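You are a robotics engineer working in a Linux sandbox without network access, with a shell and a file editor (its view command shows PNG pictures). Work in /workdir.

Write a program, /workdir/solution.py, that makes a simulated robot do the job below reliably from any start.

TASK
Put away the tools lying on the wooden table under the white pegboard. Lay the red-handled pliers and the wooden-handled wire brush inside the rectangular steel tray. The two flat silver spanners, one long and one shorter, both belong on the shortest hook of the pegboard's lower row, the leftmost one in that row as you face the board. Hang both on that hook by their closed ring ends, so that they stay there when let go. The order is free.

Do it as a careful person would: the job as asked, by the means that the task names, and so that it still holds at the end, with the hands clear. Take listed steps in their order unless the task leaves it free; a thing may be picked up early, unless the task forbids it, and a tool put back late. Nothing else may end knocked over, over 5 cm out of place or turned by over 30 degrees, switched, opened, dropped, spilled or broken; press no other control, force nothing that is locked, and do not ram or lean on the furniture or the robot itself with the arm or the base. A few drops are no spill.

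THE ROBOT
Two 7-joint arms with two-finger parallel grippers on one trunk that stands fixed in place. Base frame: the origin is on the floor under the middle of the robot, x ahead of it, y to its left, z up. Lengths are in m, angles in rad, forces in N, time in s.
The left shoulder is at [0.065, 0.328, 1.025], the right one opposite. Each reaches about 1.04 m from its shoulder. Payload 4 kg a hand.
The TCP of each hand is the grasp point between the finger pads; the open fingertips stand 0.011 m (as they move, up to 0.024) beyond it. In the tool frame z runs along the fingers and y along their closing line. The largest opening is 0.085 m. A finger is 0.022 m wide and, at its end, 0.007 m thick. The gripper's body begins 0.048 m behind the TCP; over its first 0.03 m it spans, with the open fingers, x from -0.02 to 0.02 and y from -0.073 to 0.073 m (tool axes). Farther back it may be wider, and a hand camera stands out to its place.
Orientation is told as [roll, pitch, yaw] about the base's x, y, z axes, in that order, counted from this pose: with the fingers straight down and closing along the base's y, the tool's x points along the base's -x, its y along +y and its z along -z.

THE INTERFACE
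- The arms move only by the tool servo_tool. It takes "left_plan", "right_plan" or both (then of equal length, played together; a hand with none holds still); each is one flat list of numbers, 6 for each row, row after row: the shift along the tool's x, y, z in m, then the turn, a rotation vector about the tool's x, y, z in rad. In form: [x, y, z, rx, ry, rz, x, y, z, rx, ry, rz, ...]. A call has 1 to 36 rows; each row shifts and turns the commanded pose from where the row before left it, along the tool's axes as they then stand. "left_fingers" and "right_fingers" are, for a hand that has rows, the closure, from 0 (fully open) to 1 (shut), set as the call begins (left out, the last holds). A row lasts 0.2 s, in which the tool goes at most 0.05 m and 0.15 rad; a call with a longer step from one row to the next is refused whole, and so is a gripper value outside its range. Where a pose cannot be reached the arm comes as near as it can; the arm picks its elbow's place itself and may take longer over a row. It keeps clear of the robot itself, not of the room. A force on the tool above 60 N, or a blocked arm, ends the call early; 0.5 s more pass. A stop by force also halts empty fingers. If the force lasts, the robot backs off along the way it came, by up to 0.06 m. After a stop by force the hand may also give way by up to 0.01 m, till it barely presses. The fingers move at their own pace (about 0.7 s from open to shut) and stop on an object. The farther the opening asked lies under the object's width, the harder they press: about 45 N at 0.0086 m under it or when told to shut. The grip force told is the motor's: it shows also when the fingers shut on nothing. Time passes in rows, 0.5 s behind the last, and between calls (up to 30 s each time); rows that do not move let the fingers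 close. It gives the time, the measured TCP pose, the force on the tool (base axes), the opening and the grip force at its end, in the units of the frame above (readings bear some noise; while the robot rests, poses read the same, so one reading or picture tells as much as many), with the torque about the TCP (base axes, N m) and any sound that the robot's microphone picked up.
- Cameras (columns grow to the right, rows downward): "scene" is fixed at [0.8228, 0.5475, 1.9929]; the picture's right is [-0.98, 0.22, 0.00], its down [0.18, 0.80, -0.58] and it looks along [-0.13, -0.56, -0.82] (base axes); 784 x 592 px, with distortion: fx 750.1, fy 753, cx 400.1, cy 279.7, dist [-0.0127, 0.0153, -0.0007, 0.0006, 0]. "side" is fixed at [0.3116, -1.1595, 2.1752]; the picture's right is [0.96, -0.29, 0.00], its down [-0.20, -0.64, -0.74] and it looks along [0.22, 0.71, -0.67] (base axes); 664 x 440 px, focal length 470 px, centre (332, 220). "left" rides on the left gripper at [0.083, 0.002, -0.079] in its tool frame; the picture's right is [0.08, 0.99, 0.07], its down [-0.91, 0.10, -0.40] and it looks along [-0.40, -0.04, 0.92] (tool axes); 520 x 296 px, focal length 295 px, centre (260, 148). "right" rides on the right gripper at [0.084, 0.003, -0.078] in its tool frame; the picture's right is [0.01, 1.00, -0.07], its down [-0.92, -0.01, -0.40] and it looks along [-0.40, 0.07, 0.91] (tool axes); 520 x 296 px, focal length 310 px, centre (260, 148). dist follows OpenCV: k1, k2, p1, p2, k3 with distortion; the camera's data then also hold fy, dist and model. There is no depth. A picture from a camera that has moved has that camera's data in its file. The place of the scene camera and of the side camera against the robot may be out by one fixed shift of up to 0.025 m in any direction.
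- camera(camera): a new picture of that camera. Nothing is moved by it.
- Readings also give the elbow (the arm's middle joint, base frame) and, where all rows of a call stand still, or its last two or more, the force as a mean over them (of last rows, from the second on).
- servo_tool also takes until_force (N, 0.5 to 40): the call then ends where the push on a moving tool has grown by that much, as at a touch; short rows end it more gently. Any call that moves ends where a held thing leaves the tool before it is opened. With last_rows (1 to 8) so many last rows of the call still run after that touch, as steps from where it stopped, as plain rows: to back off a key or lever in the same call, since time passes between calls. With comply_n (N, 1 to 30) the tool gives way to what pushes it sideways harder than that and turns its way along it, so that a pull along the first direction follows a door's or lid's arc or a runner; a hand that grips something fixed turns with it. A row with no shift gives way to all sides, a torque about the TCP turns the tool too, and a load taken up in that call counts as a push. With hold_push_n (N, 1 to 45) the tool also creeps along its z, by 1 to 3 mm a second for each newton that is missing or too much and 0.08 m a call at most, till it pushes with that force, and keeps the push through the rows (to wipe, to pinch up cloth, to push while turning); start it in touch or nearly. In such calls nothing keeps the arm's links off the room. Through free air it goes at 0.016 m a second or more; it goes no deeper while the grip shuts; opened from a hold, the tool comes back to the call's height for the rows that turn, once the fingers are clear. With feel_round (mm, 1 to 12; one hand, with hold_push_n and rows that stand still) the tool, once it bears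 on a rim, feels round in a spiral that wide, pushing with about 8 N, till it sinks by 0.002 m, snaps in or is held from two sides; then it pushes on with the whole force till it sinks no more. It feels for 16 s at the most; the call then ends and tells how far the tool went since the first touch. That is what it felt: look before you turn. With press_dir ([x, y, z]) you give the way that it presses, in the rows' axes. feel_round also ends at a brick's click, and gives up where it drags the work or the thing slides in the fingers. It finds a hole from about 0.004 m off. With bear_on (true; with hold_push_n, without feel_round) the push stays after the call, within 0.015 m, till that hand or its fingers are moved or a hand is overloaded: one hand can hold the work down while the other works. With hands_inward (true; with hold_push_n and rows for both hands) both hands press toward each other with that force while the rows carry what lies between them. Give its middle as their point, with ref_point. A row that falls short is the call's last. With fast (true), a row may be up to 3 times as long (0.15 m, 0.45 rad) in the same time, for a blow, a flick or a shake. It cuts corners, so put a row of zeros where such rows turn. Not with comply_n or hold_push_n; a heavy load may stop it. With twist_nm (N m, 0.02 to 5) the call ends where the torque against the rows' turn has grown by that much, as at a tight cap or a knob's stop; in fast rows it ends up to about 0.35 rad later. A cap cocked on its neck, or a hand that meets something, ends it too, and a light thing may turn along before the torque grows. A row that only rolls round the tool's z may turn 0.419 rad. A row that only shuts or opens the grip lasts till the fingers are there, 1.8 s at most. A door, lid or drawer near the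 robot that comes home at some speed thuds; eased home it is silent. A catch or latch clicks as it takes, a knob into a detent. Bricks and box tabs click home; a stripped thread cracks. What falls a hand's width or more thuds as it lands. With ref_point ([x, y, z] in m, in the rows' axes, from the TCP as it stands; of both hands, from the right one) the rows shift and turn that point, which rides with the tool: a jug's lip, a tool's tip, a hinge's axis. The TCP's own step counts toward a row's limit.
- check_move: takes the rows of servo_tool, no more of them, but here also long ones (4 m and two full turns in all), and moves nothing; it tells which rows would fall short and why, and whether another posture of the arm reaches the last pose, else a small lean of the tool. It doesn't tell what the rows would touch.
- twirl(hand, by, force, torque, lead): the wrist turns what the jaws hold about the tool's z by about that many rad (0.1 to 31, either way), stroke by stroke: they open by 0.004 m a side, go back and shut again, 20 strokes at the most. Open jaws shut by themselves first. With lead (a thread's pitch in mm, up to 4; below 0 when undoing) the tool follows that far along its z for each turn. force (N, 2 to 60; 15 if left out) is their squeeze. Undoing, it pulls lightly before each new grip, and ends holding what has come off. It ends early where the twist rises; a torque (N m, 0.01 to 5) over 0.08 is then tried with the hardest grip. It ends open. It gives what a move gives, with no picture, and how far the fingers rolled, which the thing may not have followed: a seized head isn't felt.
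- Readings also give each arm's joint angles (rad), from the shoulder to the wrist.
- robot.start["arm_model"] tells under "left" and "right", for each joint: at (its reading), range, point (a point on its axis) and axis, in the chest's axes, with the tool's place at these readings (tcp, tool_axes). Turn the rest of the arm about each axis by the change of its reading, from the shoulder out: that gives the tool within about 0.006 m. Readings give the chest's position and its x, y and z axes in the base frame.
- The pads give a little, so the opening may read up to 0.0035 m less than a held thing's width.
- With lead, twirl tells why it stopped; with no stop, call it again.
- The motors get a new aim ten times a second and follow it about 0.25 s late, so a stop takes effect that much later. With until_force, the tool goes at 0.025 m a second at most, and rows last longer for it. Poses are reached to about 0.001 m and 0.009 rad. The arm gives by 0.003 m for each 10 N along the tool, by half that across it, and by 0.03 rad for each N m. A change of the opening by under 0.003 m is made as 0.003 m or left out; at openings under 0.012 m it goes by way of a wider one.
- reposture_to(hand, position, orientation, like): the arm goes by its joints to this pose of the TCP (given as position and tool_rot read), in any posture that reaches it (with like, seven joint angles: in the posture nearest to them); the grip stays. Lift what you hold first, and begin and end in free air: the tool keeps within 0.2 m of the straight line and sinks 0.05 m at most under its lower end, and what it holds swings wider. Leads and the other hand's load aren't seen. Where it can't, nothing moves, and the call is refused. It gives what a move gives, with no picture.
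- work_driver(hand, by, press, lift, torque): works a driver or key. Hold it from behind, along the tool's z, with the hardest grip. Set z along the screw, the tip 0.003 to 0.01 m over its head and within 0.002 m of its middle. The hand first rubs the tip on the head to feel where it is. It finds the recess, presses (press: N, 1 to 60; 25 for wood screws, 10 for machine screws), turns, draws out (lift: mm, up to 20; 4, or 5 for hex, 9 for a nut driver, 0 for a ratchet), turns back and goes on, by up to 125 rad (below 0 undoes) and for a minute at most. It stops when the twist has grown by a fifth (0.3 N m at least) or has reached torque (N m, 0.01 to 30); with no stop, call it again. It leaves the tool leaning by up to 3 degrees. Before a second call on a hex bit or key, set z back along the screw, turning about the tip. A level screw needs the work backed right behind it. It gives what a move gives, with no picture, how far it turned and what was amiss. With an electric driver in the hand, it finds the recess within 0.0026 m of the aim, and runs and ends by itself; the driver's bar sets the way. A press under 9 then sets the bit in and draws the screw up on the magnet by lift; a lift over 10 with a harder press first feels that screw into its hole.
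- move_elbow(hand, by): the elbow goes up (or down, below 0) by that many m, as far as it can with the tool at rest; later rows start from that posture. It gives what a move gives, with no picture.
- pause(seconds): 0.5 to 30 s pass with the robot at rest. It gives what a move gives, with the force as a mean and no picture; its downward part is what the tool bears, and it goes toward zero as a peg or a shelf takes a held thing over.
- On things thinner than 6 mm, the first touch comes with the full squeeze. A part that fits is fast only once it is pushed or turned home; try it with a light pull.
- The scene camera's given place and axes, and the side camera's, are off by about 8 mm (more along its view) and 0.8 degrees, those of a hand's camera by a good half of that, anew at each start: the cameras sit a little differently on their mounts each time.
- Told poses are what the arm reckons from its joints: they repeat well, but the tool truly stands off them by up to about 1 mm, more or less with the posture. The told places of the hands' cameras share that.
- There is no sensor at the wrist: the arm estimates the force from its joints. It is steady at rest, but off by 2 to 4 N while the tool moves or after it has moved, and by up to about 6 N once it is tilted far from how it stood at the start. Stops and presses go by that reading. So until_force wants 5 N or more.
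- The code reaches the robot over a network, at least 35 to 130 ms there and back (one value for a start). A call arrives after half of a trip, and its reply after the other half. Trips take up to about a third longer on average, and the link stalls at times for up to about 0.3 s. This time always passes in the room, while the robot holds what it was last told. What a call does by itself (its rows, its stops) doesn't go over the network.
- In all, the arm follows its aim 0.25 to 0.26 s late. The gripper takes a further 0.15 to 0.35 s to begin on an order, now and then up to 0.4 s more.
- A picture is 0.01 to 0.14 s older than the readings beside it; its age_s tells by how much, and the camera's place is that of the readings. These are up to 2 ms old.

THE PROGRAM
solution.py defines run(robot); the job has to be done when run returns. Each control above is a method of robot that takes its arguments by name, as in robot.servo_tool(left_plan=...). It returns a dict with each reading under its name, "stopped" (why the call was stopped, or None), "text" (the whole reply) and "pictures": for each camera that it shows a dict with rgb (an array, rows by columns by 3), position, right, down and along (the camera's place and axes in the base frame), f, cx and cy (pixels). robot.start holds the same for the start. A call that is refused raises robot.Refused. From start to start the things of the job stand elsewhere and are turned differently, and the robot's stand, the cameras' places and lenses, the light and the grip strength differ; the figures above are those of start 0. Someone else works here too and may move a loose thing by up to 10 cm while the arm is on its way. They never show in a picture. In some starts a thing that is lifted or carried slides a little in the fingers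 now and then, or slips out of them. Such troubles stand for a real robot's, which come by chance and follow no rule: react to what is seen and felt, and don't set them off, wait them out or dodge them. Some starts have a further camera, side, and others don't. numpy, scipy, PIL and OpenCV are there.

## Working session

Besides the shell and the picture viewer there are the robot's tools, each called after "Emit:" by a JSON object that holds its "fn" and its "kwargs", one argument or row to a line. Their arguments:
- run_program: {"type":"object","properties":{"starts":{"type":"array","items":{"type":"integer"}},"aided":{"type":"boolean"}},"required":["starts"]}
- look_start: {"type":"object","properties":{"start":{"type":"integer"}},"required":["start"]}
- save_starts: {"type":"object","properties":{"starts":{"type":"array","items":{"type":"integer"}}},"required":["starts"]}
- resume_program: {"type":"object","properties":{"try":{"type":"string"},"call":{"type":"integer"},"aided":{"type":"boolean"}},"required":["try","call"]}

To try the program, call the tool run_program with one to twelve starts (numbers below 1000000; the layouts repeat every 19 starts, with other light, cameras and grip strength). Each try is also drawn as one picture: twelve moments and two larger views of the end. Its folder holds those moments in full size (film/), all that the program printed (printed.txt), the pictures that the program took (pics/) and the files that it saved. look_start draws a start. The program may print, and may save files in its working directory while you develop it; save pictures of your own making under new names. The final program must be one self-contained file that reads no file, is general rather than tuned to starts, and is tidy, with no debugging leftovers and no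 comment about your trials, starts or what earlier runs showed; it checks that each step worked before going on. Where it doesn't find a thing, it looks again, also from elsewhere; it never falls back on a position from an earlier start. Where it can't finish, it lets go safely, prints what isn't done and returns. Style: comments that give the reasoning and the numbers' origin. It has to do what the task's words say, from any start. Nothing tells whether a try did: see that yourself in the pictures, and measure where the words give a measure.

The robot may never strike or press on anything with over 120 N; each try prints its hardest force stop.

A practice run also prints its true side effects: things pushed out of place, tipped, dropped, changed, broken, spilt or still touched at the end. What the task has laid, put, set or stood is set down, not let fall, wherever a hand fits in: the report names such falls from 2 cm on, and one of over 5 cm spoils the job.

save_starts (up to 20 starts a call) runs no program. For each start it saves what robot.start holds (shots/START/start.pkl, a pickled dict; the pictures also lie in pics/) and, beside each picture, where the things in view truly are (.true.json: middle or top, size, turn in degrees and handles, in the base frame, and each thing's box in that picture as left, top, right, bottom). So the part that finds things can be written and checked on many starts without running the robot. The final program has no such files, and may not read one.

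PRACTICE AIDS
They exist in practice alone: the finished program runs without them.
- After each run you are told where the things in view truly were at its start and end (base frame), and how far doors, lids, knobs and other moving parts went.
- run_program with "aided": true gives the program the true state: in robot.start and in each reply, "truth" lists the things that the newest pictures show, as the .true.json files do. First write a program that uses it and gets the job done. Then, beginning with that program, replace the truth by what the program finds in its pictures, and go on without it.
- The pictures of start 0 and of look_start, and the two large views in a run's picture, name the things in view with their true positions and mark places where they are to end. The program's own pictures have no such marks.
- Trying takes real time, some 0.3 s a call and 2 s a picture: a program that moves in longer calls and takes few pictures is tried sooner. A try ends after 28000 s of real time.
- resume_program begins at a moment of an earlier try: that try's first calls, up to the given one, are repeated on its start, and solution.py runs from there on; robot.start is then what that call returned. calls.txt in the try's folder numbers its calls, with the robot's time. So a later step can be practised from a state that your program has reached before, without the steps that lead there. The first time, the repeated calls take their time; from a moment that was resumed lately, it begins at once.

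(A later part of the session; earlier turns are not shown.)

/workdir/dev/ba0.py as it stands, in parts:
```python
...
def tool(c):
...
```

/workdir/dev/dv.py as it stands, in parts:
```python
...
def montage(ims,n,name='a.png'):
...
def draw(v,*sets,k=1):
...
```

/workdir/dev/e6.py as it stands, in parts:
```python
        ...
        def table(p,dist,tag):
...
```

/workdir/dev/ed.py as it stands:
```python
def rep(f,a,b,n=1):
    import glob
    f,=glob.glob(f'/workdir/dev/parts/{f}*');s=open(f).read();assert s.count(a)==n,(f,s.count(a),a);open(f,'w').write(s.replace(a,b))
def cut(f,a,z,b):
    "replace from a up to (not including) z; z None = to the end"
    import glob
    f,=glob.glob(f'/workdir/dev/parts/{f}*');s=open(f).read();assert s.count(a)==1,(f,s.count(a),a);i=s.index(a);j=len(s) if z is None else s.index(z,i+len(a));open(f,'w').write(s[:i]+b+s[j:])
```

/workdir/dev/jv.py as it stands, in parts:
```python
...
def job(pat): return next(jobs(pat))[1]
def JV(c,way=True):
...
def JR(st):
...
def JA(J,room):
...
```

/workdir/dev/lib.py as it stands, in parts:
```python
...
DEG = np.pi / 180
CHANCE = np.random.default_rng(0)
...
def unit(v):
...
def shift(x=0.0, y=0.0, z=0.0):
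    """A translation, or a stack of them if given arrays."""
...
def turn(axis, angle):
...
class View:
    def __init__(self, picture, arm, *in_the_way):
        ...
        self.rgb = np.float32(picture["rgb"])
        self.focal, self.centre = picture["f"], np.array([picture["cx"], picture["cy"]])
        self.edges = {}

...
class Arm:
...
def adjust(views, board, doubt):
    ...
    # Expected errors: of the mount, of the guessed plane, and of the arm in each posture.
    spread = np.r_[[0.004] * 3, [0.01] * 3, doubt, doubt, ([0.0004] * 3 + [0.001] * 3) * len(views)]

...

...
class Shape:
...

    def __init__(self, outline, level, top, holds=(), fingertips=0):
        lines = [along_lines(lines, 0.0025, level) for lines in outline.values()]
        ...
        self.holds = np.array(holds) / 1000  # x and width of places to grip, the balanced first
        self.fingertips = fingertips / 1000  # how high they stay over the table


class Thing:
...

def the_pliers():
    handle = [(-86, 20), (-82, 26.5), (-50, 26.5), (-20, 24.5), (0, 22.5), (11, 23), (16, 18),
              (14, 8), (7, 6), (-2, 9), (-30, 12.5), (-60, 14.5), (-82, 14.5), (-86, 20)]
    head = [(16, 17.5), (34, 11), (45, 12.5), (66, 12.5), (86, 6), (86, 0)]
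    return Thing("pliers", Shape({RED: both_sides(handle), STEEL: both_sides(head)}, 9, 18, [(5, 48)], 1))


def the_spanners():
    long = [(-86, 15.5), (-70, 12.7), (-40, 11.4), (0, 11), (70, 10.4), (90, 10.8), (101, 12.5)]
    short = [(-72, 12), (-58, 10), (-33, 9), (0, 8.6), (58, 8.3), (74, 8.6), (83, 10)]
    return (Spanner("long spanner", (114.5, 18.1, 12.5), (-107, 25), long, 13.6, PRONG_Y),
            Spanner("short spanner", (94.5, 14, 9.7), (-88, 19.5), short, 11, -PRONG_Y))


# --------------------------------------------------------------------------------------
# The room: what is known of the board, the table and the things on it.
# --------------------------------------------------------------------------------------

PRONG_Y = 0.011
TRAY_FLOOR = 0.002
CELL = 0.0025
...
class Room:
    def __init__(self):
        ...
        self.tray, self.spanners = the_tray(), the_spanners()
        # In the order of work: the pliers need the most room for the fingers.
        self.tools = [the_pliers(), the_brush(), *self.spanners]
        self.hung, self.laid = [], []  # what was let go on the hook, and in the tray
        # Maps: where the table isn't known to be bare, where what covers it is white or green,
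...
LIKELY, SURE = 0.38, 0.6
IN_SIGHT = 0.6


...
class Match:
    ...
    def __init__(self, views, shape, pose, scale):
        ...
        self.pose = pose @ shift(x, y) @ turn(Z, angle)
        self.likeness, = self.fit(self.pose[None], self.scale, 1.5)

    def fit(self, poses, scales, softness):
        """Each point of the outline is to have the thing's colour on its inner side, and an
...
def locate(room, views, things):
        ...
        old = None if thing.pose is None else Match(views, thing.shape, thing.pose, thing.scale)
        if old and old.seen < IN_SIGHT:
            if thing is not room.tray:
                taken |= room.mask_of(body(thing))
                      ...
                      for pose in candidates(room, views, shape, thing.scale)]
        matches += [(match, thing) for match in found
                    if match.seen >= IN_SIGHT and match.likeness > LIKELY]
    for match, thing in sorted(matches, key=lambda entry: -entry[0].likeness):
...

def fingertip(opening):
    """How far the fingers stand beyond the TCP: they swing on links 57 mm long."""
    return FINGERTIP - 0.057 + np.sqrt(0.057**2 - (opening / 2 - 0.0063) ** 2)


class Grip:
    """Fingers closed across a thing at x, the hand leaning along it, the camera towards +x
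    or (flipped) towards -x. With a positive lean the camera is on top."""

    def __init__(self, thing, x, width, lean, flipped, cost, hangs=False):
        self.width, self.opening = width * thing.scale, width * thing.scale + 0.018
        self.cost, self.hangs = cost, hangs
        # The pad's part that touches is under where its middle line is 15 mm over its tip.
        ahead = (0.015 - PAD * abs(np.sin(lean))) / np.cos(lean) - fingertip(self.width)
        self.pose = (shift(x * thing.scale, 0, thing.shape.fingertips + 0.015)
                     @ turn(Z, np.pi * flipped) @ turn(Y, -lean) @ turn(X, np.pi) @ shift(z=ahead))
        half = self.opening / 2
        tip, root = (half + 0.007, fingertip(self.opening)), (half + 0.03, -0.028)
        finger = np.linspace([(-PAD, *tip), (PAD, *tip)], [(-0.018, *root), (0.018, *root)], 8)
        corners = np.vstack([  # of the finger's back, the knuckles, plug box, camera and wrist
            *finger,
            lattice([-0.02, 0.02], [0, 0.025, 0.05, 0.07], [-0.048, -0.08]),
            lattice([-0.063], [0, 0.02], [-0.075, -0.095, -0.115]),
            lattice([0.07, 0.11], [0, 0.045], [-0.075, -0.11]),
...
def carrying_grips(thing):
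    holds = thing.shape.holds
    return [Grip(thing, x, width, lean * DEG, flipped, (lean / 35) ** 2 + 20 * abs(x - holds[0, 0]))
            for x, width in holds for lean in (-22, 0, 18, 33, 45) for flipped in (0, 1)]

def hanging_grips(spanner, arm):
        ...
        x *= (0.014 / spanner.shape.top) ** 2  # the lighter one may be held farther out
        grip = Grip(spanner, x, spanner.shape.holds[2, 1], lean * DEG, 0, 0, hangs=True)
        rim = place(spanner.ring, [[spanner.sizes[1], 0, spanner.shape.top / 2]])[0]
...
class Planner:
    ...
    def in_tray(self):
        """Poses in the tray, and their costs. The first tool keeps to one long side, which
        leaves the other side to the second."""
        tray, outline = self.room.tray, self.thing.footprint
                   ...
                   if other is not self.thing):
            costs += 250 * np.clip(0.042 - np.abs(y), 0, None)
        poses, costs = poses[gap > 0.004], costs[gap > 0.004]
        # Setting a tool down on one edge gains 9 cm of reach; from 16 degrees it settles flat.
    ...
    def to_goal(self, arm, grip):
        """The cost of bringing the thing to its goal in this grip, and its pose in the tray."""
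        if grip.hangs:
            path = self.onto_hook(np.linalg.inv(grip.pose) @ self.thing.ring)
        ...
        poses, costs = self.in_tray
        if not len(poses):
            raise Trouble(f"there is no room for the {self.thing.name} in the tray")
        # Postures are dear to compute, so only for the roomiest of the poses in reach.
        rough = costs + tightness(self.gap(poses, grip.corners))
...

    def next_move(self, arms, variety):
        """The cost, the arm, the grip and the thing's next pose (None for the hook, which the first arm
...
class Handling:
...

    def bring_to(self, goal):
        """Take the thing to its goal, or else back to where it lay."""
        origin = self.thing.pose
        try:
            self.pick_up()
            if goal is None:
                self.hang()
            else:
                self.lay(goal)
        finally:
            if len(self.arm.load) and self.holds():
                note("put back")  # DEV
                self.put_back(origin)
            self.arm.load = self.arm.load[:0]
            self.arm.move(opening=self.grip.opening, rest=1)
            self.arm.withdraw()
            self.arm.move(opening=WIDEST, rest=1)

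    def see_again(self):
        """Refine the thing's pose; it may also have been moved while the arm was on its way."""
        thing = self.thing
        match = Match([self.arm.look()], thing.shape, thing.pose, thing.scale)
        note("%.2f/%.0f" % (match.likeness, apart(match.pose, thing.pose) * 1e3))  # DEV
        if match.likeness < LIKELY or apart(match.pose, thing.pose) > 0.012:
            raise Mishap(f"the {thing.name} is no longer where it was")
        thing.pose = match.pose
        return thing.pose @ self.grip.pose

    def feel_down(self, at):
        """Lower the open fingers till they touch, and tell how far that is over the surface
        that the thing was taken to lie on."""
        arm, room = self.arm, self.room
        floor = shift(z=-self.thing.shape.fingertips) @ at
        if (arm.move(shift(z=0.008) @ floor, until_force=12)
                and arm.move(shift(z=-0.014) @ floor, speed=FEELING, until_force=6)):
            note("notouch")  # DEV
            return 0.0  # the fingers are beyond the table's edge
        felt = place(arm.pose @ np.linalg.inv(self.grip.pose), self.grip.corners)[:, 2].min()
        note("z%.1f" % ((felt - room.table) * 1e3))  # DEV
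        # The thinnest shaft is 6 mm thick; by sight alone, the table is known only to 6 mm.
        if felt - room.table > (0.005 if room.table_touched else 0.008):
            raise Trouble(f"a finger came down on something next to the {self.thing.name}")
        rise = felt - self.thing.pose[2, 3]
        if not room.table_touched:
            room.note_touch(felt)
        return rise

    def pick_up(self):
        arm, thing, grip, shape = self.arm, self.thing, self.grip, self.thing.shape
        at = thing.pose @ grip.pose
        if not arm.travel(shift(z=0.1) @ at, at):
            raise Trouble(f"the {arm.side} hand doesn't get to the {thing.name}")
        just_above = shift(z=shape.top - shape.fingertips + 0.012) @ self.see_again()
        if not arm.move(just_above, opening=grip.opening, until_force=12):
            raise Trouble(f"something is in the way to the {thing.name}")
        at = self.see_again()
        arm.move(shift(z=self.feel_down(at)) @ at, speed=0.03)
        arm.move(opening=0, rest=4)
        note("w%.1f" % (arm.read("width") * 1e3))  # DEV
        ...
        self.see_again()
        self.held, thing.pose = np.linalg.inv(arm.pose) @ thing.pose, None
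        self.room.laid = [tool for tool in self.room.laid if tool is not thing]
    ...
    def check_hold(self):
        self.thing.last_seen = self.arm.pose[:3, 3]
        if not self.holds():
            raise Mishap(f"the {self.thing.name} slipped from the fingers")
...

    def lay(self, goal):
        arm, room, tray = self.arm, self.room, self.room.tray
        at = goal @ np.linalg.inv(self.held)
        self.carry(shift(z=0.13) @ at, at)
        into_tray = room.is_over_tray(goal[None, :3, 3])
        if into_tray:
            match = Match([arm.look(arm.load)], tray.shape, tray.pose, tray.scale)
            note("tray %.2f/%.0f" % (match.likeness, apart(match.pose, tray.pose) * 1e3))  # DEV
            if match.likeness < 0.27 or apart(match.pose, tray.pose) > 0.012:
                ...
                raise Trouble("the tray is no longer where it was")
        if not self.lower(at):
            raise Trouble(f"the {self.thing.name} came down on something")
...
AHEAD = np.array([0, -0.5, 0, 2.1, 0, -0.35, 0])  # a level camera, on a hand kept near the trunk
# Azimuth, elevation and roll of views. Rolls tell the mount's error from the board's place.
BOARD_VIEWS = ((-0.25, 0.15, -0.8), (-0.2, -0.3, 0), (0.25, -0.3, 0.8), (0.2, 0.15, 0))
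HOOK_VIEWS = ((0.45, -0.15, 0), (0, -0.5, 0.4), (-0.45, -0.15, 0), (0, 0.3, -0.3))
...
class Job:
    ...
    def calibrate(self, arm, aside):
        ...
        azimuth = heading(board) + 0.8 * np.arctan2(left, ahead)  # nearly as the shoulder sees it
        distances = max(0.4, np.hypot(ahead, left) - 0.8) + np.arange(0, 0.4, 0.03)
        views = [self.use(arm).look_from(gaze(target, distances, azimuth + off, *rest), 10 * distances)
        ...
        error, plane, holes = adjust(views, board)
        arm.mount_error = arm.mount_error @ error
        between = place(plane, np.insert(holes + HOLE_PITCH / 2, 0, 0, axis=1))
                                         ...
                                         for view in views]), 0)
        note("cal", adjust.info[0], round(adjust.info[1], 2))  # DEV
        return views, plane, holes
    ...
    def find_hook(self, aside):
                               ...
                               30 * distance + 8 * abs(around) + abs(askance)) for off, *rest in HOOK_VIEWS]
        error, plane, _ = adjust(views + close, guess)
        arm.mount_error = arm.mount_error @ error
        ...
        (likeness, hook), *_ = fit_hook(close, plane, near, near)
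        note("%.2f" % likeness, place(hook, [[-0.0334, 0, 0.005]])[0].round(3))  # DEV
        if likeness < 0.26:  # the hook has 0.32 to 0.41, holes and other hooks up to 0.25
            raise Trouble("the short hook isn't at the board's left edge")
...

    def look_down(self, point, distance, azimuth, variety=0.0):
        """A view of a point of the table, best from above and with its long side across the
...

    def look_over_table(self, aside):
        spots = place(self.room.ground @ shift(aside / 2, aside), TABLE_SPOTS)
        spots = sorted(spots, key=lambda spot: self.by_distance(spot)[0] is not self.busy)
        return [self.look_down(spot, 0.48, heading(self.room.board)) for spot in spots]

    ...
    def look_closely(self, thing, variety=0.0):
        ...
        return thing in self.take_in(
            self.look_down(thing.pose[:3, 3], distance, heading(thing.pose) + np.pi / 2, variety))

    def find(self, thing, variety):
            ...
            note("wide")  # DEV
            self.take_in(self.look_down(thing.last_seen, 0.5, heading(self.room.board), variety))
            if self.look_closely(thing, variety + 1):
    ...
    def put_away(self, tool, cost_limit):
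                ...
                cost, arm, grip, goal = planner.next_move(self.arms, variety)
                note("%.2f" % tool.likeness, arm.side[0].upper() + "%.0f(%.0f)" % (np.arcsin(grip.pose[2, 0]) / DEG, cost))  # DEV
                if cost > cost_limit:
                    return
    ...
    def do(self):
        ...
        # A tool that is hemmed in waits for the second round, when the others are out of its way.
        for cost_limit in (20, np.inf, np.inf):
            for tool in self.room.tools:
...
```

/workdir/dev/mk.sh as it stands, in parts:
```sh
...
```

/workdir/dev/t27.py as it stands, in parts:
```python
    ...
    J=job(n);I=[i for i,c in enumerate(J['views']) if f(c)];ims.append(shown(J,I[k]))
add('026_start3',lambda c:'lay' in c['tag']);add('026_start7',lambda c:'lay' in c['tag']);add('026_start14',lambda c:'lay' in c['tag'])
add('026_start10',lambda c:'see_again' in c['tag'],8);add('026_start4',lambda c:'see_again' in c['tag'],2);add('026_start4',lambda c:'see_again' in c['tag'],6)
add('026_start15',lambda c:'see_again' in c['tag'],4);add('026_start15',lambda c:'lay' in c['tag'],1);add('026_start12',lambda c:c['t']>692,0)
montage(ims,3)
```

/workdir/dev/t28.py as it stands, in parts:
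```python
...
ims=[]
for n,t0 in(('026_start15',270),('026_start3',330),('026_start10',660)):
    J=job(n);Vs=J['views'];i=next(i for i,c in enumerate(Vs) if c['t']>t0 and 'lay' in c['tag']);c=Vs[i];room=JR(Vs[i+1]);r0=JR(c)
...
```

```bash
cd /workdir/dev; cat > p7.py <<'E'
from ed import *
rep('25','''        self.focal, self.centre = picture["f"], np.array([picture["cx"], picture["cy"]])
''','''        self.focal = picture["f"]
        self.centre = np.array([picture["cx"], picture["cy"]]) - 0.5  # as an index of pixels
''')
rep('40','np.r_[[0.004] * 3, [0.01] * 3,','np.r_[0.004, 0.004, 0.01, [0.01] * 3,')
cut('50','def the_pliers','def the_spanners','''def the_pliers():
    """The pliers shut, and hinged open about their rivet in steps of 6 degrees. Open ones are
    taken where the widest opening fits about them, at worst by the shanks."""
    handle = [(-86, 20), (-82, 26.5), (-50, 26.5), (-20, 24.5), (0, 22.5), (11, 23), (16, 18),
              (14, 8), (7, 6), (-2, 9), (-30, 12.5), (-60, 14.5), (-82, 14.5), (-86, 20)]
    shank, jaw = [(16, 17.5), (34, 11), (46, 12.5)], [(46, 12.5), (66, 12.5), (86, 6), (86, 0)]

    def hinged(line, degrees):
        return (np.array(line) - [46, 0]) @ turn(Z, -degrees * DEG)[:2, :2] + [46, 0]

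    shapes = []
    for gape in range(0, 50, 6):
        outline = {RED: both_sides(hinged(handle, -gape / 2)),
                   STEEL: both_sides(hinged(shank, -gape / 2), hinged(jaw, gape / 2))}
        holds = [(max(5, gape - 18), 67)] if gape else [(5, 48), (-20, 51), (50, 25)]
        shapes.append(Shape(outline, 9, 18, holds, 1, gapes=gape > 0))
    return Thing("pliers", *shapes)


''')
rep('50','holds=(), fingertips=0):','holds=(), fingertips=0, gapes=False):')
rep('50','''how high they stay over the table
''','''how high they stay over the table
        self.gapes = gapes  # whether it has to be squeezed shut before it is carried
''')
rep('60','''        # In the order of work: the pliers need the most room for the fingers.
        self.tools = [the_pliers(), the_brush(), *self.spanners]
''','''        # In the order of work: the brush needs a whole side of the tray.
        self.tools = [the_brush(), the_pliers(), *self.spanners]
''')
rep('65','''        if old and old.seen < IN_SIGHT:
''','''        if old and not old.in_sight:
''')
rep('65','''        matches += [(match, thing) for match in found
                    if match.seen >= IN_SIGHT and match.likeness > LIKELY]''','''        matches += [(match, thing) for match in found if match.in_sight and match.likeness > LIKELY]''')
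rep('65','''self.scale, 1.5)
''','''self.scale, 1.5)
        self.in_sight = self.seen > (0.25 if self.likeness > SURE else 0.6)
''')
rep('65','IN_SIGHT = 0.6\n','')
cut('70','class Grip:','        half = self.opening','''class Grip:
    """Fingers about a place of a thing, given by x, y and the direction in which the camera
    stands out. The hand leans that way; with a positive lean the camera is on top. The
    purpose is to "lay", "hang", "shut" or "rake" the thing."""

    def __init__(self, thing, purpose, where, width, lean, cost):
        (x, y, direction), self.purpose, self.cost = where, purpose, cost
        self.width = width * thing.scale
        self.opening = min(self.width + 0.018, WIDEST)
        # The pad's part that touches is under where its middle line is 15 mm over its tip.
        ahead = (0.015 - PAD * abs(np.sin(lean))) / np.cos(lean) - fingertip(min(width, 0.048))
        self.pose = (shift(x * thing.scale, y, thing.shape.fingertips + 0.015)
                     @ turn(Z, direction) @ turn(Y, -lean) @ turn(X, np.pi) @ shift(z=ahead))
''')
rep('70','[0, 0.025, 0.05, 0.07], [-0.048, -0.08]','np.linspace(0, 0.07, 7), [-0.048, -0.08]')
rep('70','[0, 0.02], [-0.075, -0.095, -0.115]','[0.006, 0.02], np.linspace(-0.075, -0.115, 5)')
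rep('70','''    return [Grip(thing, x, width, lean * DEG, flipped, (lean / 35) ** 2 + 20 * abs(x - holds[0, 0]))
            for x, width in holds for lean in (-22, 0, 18, 33, 45) for flipped in (0, 1)]''','''    return [Grip(thing, "shut" if thing.shape.gapes else "lay", (x, 0, direction), width, lean * DEG,
                 (lean / 35) ** 2 + 20 * abs(x - holds[0, 0]) + (abs(x - holds[0, 0]) / 0.03) ** 2)
            for x, width in holds for lean in (-22, 0, 18, 33, 45) for direction in (0, np.pi)]''')
rep('70','Grip(spanner, x, spanner.shape.holds[2, 1], lean * DEG, 0, 0, hangs=True)','Grip(spanner, "hang", (x, 0, 0), spanner.shape.holds[2, 1], lean * DEG, 0)')
rep('70','if grip.hangs:','if grip.purpose == "hang":')
rep('70','''The first tool keeps to one long side, which
        leaves the other side to the second."""''','''The first tool keeps to the far long side, which
        leaves the near side to the second."""''')
rep('70','''            costs += 250 * np.clip(0.042 - np.abs(y), 0, None)
''','''            towards_robot = np.sign(y) * unit(within(tray.pose, np.zeros(3))[:2])[1]
            costs += 250 * np.clip(0.042 - np.abs(y), 0, None) + 6 * towards_robot.clip(0)
''')
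cut('70','    def next_move',None,'''    def carries(self, arms):
        """Moves straight to the goal, and by way of another place on the table."""
        thing, here = self.thing, self.thing.pose[None]
        if isinstance(thing, Spanner):
            last = [(arms[0], grip) for grip in hanging_grips(thing, arms[0])]
        else:
            last = [(arm, grip) for arm in arms for grip in carrying_grips(thing)]
        last = [(arm, grip, *self.to_goal(arm, grip)) for arm, grip in last]
        last = [move for move in last if np.isfinite(move[2])]
        moves = [(cost + self.cost_at(arm, grip, here)[0], arm, grip, goal)
                 for arm, grip, cost, goal in last]
        detour = 6 + min((move[2] + move[1].cost for move in last), default=np.inf)
        if min((move[0] for move in moves), default=0) > detour and len(self.on_table[0]):
            stops, costs = self.on_table
            onward = 6 + costs + np.min([cost + self.cost_at(arm, grip, stops)
                                         for arm, grip, cost, _ in last], 0)
            for arm in arms:
                for grip in carrying_grips(thing):
                    taking = self.cost_at(arm, grip, here)[0]
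                    if np.isfinite(taking):
                        total = taking + self.cost_at(arm, grip, stops) - grip.cost + onward
                        moves.append((total.min(), arm, grip, stops[total.argmin()]))
        return moves

    def rakes(self, arm):
        """A thing that lies across the arm's way is out of reach 0.2 m sooner, as the hand can
        only lean along it. Spread fingers set down behind it can still draw it nearer."""
        thing, moves = self.thing, []
        far = -np.sign(within(thing.pose, arm.kin.shoulder)[1])
        x, width = thing.shape.holds[0]
        for lean, way in lattice([25, 35, 45], [0.04, 0.08, 0.12]):
            grip = Grip(thing, "rake", (x, far * (width / 2 + RAKE_GAP), far * np.pi / 2), 0.05, lean * DEG, 0)
            poses = thing.pose @ shift(y=-far * np.linspace(0, way + RAKE_GAP, 12))
            cost = self.cost_at(arm, grip, poses) + tightness(self.gap(poses, thing.footprint))
            moves.append((40 - 30 * way + cost.max(), arm, grip, thing.pose @ shift(y=-far * way)))
        return moves

    def next_move(self, arms, variety):
        """The cost, the arm, the grip and the thing's next pose (None for the hook, which the
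        first arm serves). Costs are shaken by up to `variety`, so that what has failed isn't
        tried for ever."""
        thing = self.thing
        if thing.shape.gapes:
            moves = [(self.cost_at(arm, grip, thing.pose[None])[0], arm, grip, thing.pose)
                     for arm in arms for grip in carrying_grips(thing)]
        else:
            moves = self.carries(arms)
        if not self.room.lies_in_tray(thing):
            moves += [move for arm in arms for move in self.rakes(arm)]
        return min(moves, key=lambda move: move[0] + variety * CHANCE.random(),
                   default=(np.inf, None, None, None))


''')
rep('70','''        if not len(poses):
            raise Trouble(f"there is no room for the {self.thing.name} in the tray")
''','''        if not len(poses):
            return np.inf, None
''')
rep('70','''

def fingertip(''','''RAKE_GAP = 0.03  # from a thing's far side to the middle of the fingers that are to rake it in


def fingertip(''')
cut('80','    def bring_to','        finally:','''    def bring_to(self, goal):
        """Take the thing to its goal, or else back to where it lay."""
        origin, purpose = self.thing.pose, self.grip.purpose
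        try:
            self.reach_down()
            if purpose == "rake":
                self.rake(goal)
            elif purpose == "shut":
                self.arm.move(opening=0, rest=4)
            elif purpose == "lay":
                self.pick_up()
                self.lay(goal)
            else:
                self.pick_up()
                self.hang()
''')
cut('80','    def see_again','        self.held, thing.pose = ','''    def see_again(self):
        """Refine the thing's pose, which may also have changed while the arm was on its way,
        and return the grip's. From so near, an outline may fit with as little as 0.33."""
        thing = self.thing
        if self.grip.purpose != "rake":  # a rake has the thing behind its fingers
            match = Match([self.arm.look()], thing.shape, thing.pose, thing.scale)
            note("%.2f/%.0f" % (match.likeness, apart(match.pose, thing.pose) * 1e3))  # DEV
            if match.likeness < 0.28 or apart(match.pose, thing.pose) > 0.016:
                raise Mishap(f"the {thing.name} is no longer where it was")
            thing.pose = match.pose
        return thing.pose @ self.grip.pose

    def feel_down(self, at):
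        """Lower the open fingers till they touch, and tell how far that is over the surface
        that the thing was taken to lie on."""
        arm, room = self.arm, self.room
        floor = shift(z=-self.thing.shape.fingertips) @ at
        arm.move(shift(z=0.008) @ floor, until_force=12)
        for _ in range(2):  # the force is only estimated, so an early touch has to be felt twice
            if arm.move(shift(z=-0.012) @ floor, speed=FEELING, until_force=6):
                note("notouch")  # DEV
                return 0.0  # the fingers are beyond the table's edge
            felt = place(arm.pose @ np.linalg.inv(self.grip.pose), self.grip.corners)[:, 2].min()
            rise = felt - room.table
            note("z%.1f" % (rise * 1e3))  # DEV
            if rise < 0.002:
                break
        # The thinnest shaft is 6 mm thick; by sight alone, the table is known only about that well.
        if rise > (0.005 if room.table_touched else 0.008):
            raise Trouble(f"a finger came down on something next to the {self.thing.name}")
        if rise < -0.002 or not room.table_touched:
            room.note_touch(felt)
        return rise

    def reach_down(self):
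        arm, thing, grip, shape = self.arm, self.thing, self.grip, self.thing.shape
        at = thing.pose @ grip.pose
        if not arm.travel(shift(z=0.1) @ at, at):
            raise Trouble(f"the {arm.side} hand doesn't get to the {thing.name}")
        just_above = shift(z=shape.top - shape.fingertips + 0.012) @ self.see_again()
        if not arm.move(just_above, opening=grip.opening, until_force=12):
            raise Trouble(f"something is in the way to the {thing.name}")
        at = self.see_again()
        arm.move(shift(z=self.feel_down(at)) @ at, speed=0.03)

    def rake(self, goal):
        start = shift(z=0.001) @ self.arm.aim
        way = (goal - self.thing.pose)[:3, 3]
        self.arm.move(start, shift(*way + unit(way) * (RAKE_GAP - PAD)) @ start, until_force=12)
        self.thing.pose = goal

    def pick_up(self):
        arm, thing, shape = self.arm, self.thing, self.thing.shape
        arm.move(opening=0, rest=4)
        note("w%.1f" % (arm.read("width") * 1e3))  # DEV
        if abs(arm.read("width") - self.grip.width) > 0.005:
            raise Trouble(f"the fingers didn't close on the {thing.name} as planned")
        self.see_again()
''')
rep('80','''        self.thing.last_seen = self.arm.pose[:3, 3]
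        self.let_go''','''        self.thing.pose, self.thing.last_seen = origin, self.arm.pose[:3, 3]
        self.let_go''')
cut('80','''        if into_tray:
            match = ''','        if not self.lower','''        if into_tray:
            self.check_tray()
''')
rep('80','''    def lay(self, goal):
        arm, room, tray = self.arm, self.room, self.room.tray
''','''    def check_tray(self):
        """Past the load only a part of the rim shows, so the tray counts as moved only if its
        rim fits clearly better elsewhere."""
        tray, views = self.room.tray, [self.arm.look(self.arm.load)]
        old, *others = (Match(views, tray.shape, pose, tray.scale) for pose in
                        [tray.pose, *candidates(self.room, views, tray.shape, tray.scale)])
        best = max((match for match in [old, *others] if match.shares.sum() >= 0.8 * old.shares.sum()),
                   key=lambda match: match.likeness + 0.15 * (match is old))
        note("tray %.2f/%.0f" % (best.likeness, np.linalg.norm((best.pose - tray.pose)[:3, 3]) * 1e3))  # DEV
        if np.linalg.norm((best.pose - tray.pose)[:3, 3]) > 0.015 or best.likeness < 0.15:
            tray.pose = None
            raise Trouble("the tray is no longer where it was")

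    def lay(self, goal):
        arm, room = self.arm, self.room
''')
rep('90','''# Azimuth, elevation and roll of views. Rolls tell the mount's error from the board's place.
BOARD_VIEWS = ((-0.25, 0.15, -0.8), (-0.2, -0.3, 0), (0.25, -0.3, 0.8), (0.2, 0.15, 0))''','''# Azimuth, elevation and roll of views, for the board after an added distance. Only the
# changes of roll and distance tell the mount's error from the board's place.
BOARD_VIEWS = ((0.2, -0.25, 0.15, -0.8), (0, -0.2, -0.3, 0), (0.2, 0.25, -0.3, 0.8), (0, 0.25, 0.2, 0))''')
cut('90','        distances = max(0.4','        arm.mount_error = ','''        nearest, distances = max(0.3, np.hypot(ahead, left) - 0.8), np.arange(0.3, 1, 0.02)
        views = [self.use(arm).look_from(gaze(target, distances, azimuth + off, *rest),
                                         30 * abs(distances - nearest - farther))
                 for farther, off, *rest in BOARD_VIEWS]
        error, plane, holes = adjust(views, board, 0.05 if arm is self.arms[0] else 0.001)
''')
rep('90','round(adjust.info[1], 2))','"Ez%.1f/%.1f" % (adjust.info[2][2], adjust.info[3][2]))')
rep('90','adjust(views + close, guess)','adjust(views + close, guess, 0.05)')
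rep('90','note("%.2f" % likeness, place','note("Ez%.1f" % adjust.info[2][2], "%.2f" % likeness, place')
rep('90','if likeness < 0.26:  # the hook has 0.32 to 0.41, holes and other hooks up to 0.25','if likeness < 0.18:  # the hook has 0.25 to 0.4, a patch of holes up to 0.1')
cut('90','    def look_down(self','    def look_over_table','''    def look_down(self, points, distance, azimuth, variety=0.0):
        """A view of points on the table, best from above and with its long side across the
        azimuth. They are kept out of the picture's lowest third, where the fingers are."""
        room = self.room
        middle = within(room.ground, np.mean(points, 0)).clip([-0.7, -0.95, 0], [-0.15, 0.15, 0])
        middle, = place(room.ground, [middle])
        around, elevation = lattice(np.arange(-180, 180, 30), [-85, -75, -65, -55]).T * DEG
        cameras = gaze(middle, distance, azimuth + around, elevation) @ turn(X, -7 * DEG)
        _, down, depth = place(np.linalg.inv(cameras), points).T
        costs = (2 * np.sin(around) ** 2 + 4 * (elevation + 85 * DEG) ** 2
                 + 10 * (down > 0.09 * depth).mean(0) + variety * CHANCE.random(len(around)))
        return self.use(self.by_distance(middle)[0]).look_from(cameras, costs)

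''')
rep('90','self.look_down(spot, 0.48','self.look_down([spot], 0.48')
rep('90','self.look_down(thing.pose[:3, 3], distance','self.look_down(place(thing.pose, thing.outline), distance')
rep('90','self.look_down(thing.last_seen,','self.look_down([thing.last_seen],')
rep('90','''                note("%.2f" % tool.likeness, arm.side[0].upper() + "%.0f(%.0f)" % (np.arcsin(grip.pose[2, 0]) / DEG, cost))  # DEV
''','''                note("%.2f" % tool.likeness, arm and grip.purpose + arm.side[0].upper() + "%.0f(%.0f)" % (np.arcsin(grip.pose[2, 0]) / DEG, cost))  # DEV
''')
rep('90','(20, np.inf, np.inf)','(20, 200, 200)')
E
python p7.py; sh mk.sh
cat > t33.py <<'E'
from jv import *
ims=[]
for n,I in(('026_start7',(58,62)),('026_start14',(27,30)),('026_start1',(25,27))):
    J=job(n)
    for i in I:
        c=J['views'][i];v=JV(c);r=JR(c);t=time.time();seen=locate(r,[v],[t for t in [r.tray]+r.tools if t not in r.hung]);th=r.by['pliers']
        print(n,i,[(t.name[0],t.shapes.index(t.shape),round(float(t.likeness),2)) for t in seen],round(time.time()-t,1),end=' ');ims.append(draw(v,*[place(t.pose,t.outline) for t in seen]))
        if th.pose is not None: c,a,g,goal=Planner(r,th).next_move(JA(J,r),0);print(round(c,1),a.side,g.purpose)
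        else: print()
J=job('026_start12');c=J['views'][59];r=JR(c);th=r.by['short'];A=JA(J,r)
for k in range(2):
    cost,a,g,goal=Planner(r,th).next_move(A,0);print(cost,a.side,g.purpose,np.arcsin(g.pose[2,0])/DEG,goal if goal is None else goal[:3,3]);
    if k==0: ims.append(draw(JV(J['views'][57]),place(th.pose,g.corners[:16]),place(th.pose,g.corners[len(g.corners)//2:][:16]),place(goal,th.outline)))
    th.pose=goal
montage(ims,3)
E
python t33.py
```

```text
026_start7 58 [('p', 4, 0.8)] 8.9 0.1 right shut
026_start7 62 [('p', 4, 0.82)] 7.7 0.1 right shut
026_start14 27 [('p', 4, 0.68), ('w', 0, 0.65), ('l', 0, 0.59), ('s', 0, 0.58)] 14.2 0.1 right shut
026_start14 30 [('w', 0, 0.79), ('p', 4, 0.68)] 8.9 0.4 right shut
026_start1 25 [('w', 0, 0.84)] 0.1 13.9 right lay
026_start1 27 [('s', 0, 0.64)] 0.1 13.6 right lay
36.661855397587615 right rake 35.0 [ 0.7  -0.08  0.77]
0.8387970708815684 left hang 42.0 None
```

View /workdir/dev/a.png

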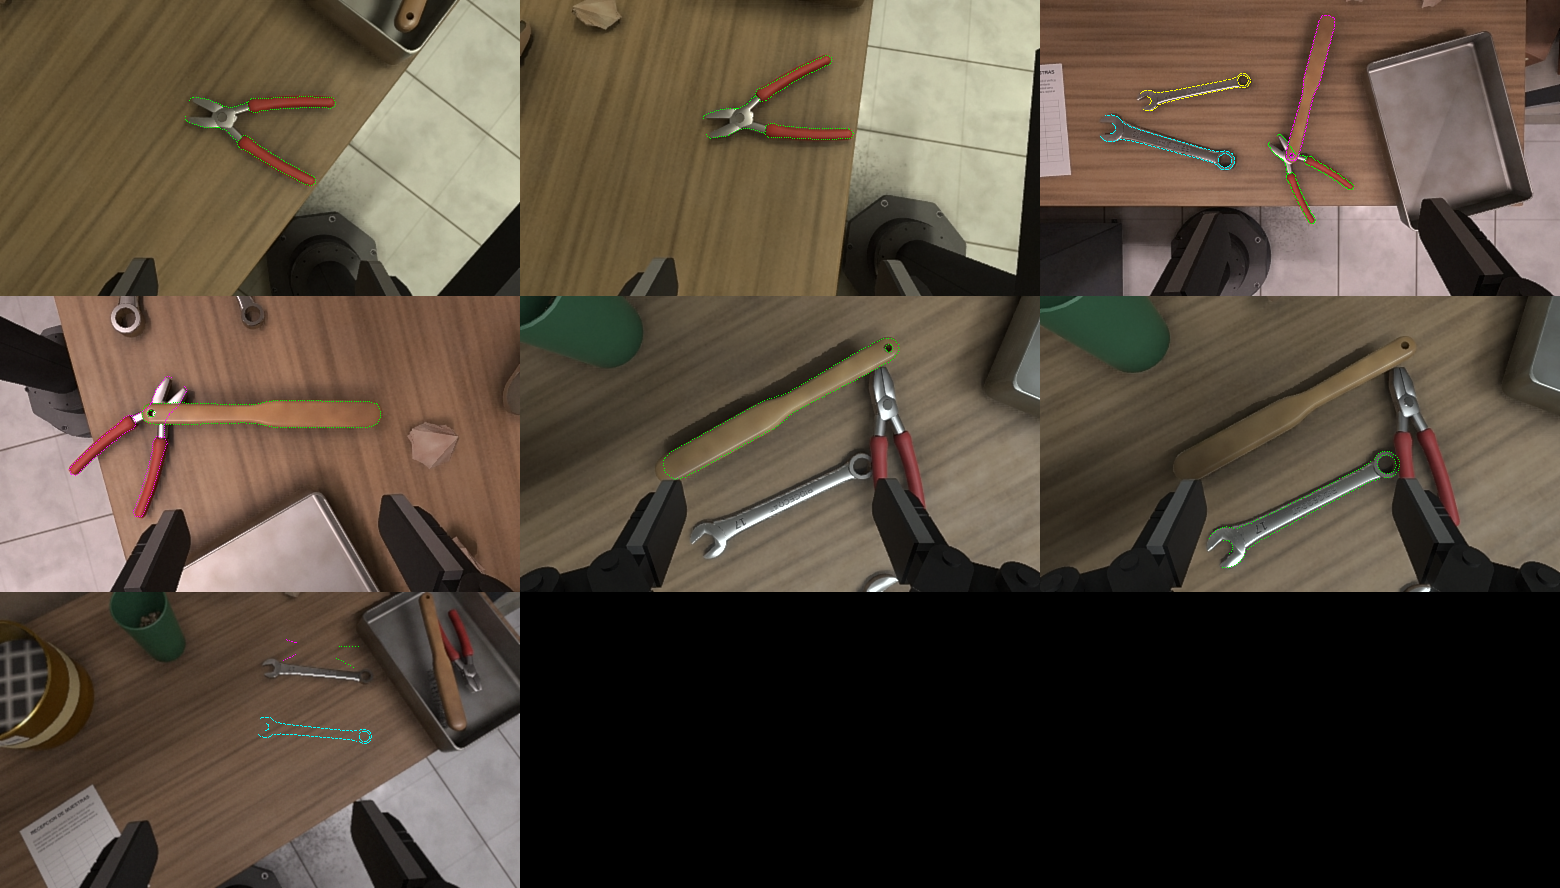

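```bash
cd /workdir/dev; cat mk.sh; wc parts/*.py shim.py; ls /workdir/runs | tail -5
```

```text
cat parts/*.py shim.py > lib.py; cp lib.py ../solution.py; python -m pyflakes lib.py 2>/dev/null; python -c "import lib"
  100   458  3286 parts/10_geom.py
  108   749  5746 parts/20_kin.py
  133   840  6829 parts/25_view.py
  135   738  6846 parts/30_arm.py
   82   540  4183 parts/40_board.py
  136   888  6574 parts/50_things.py
  136   827  7052 parts/60_room.py
  148   994  7836 parts/65_find.py
   83   528  4433 parts/67_hook.py
  211  1543 11728 parts/70_plan.py
  221  1085 10409 parts/80_handle.py
  232  1361 12370 parts/90_job.py
   42   151  2310 shim.py
 1767 10702 89602 total
026_start16
026_start3
026_start4
026_start7
026_start9
```

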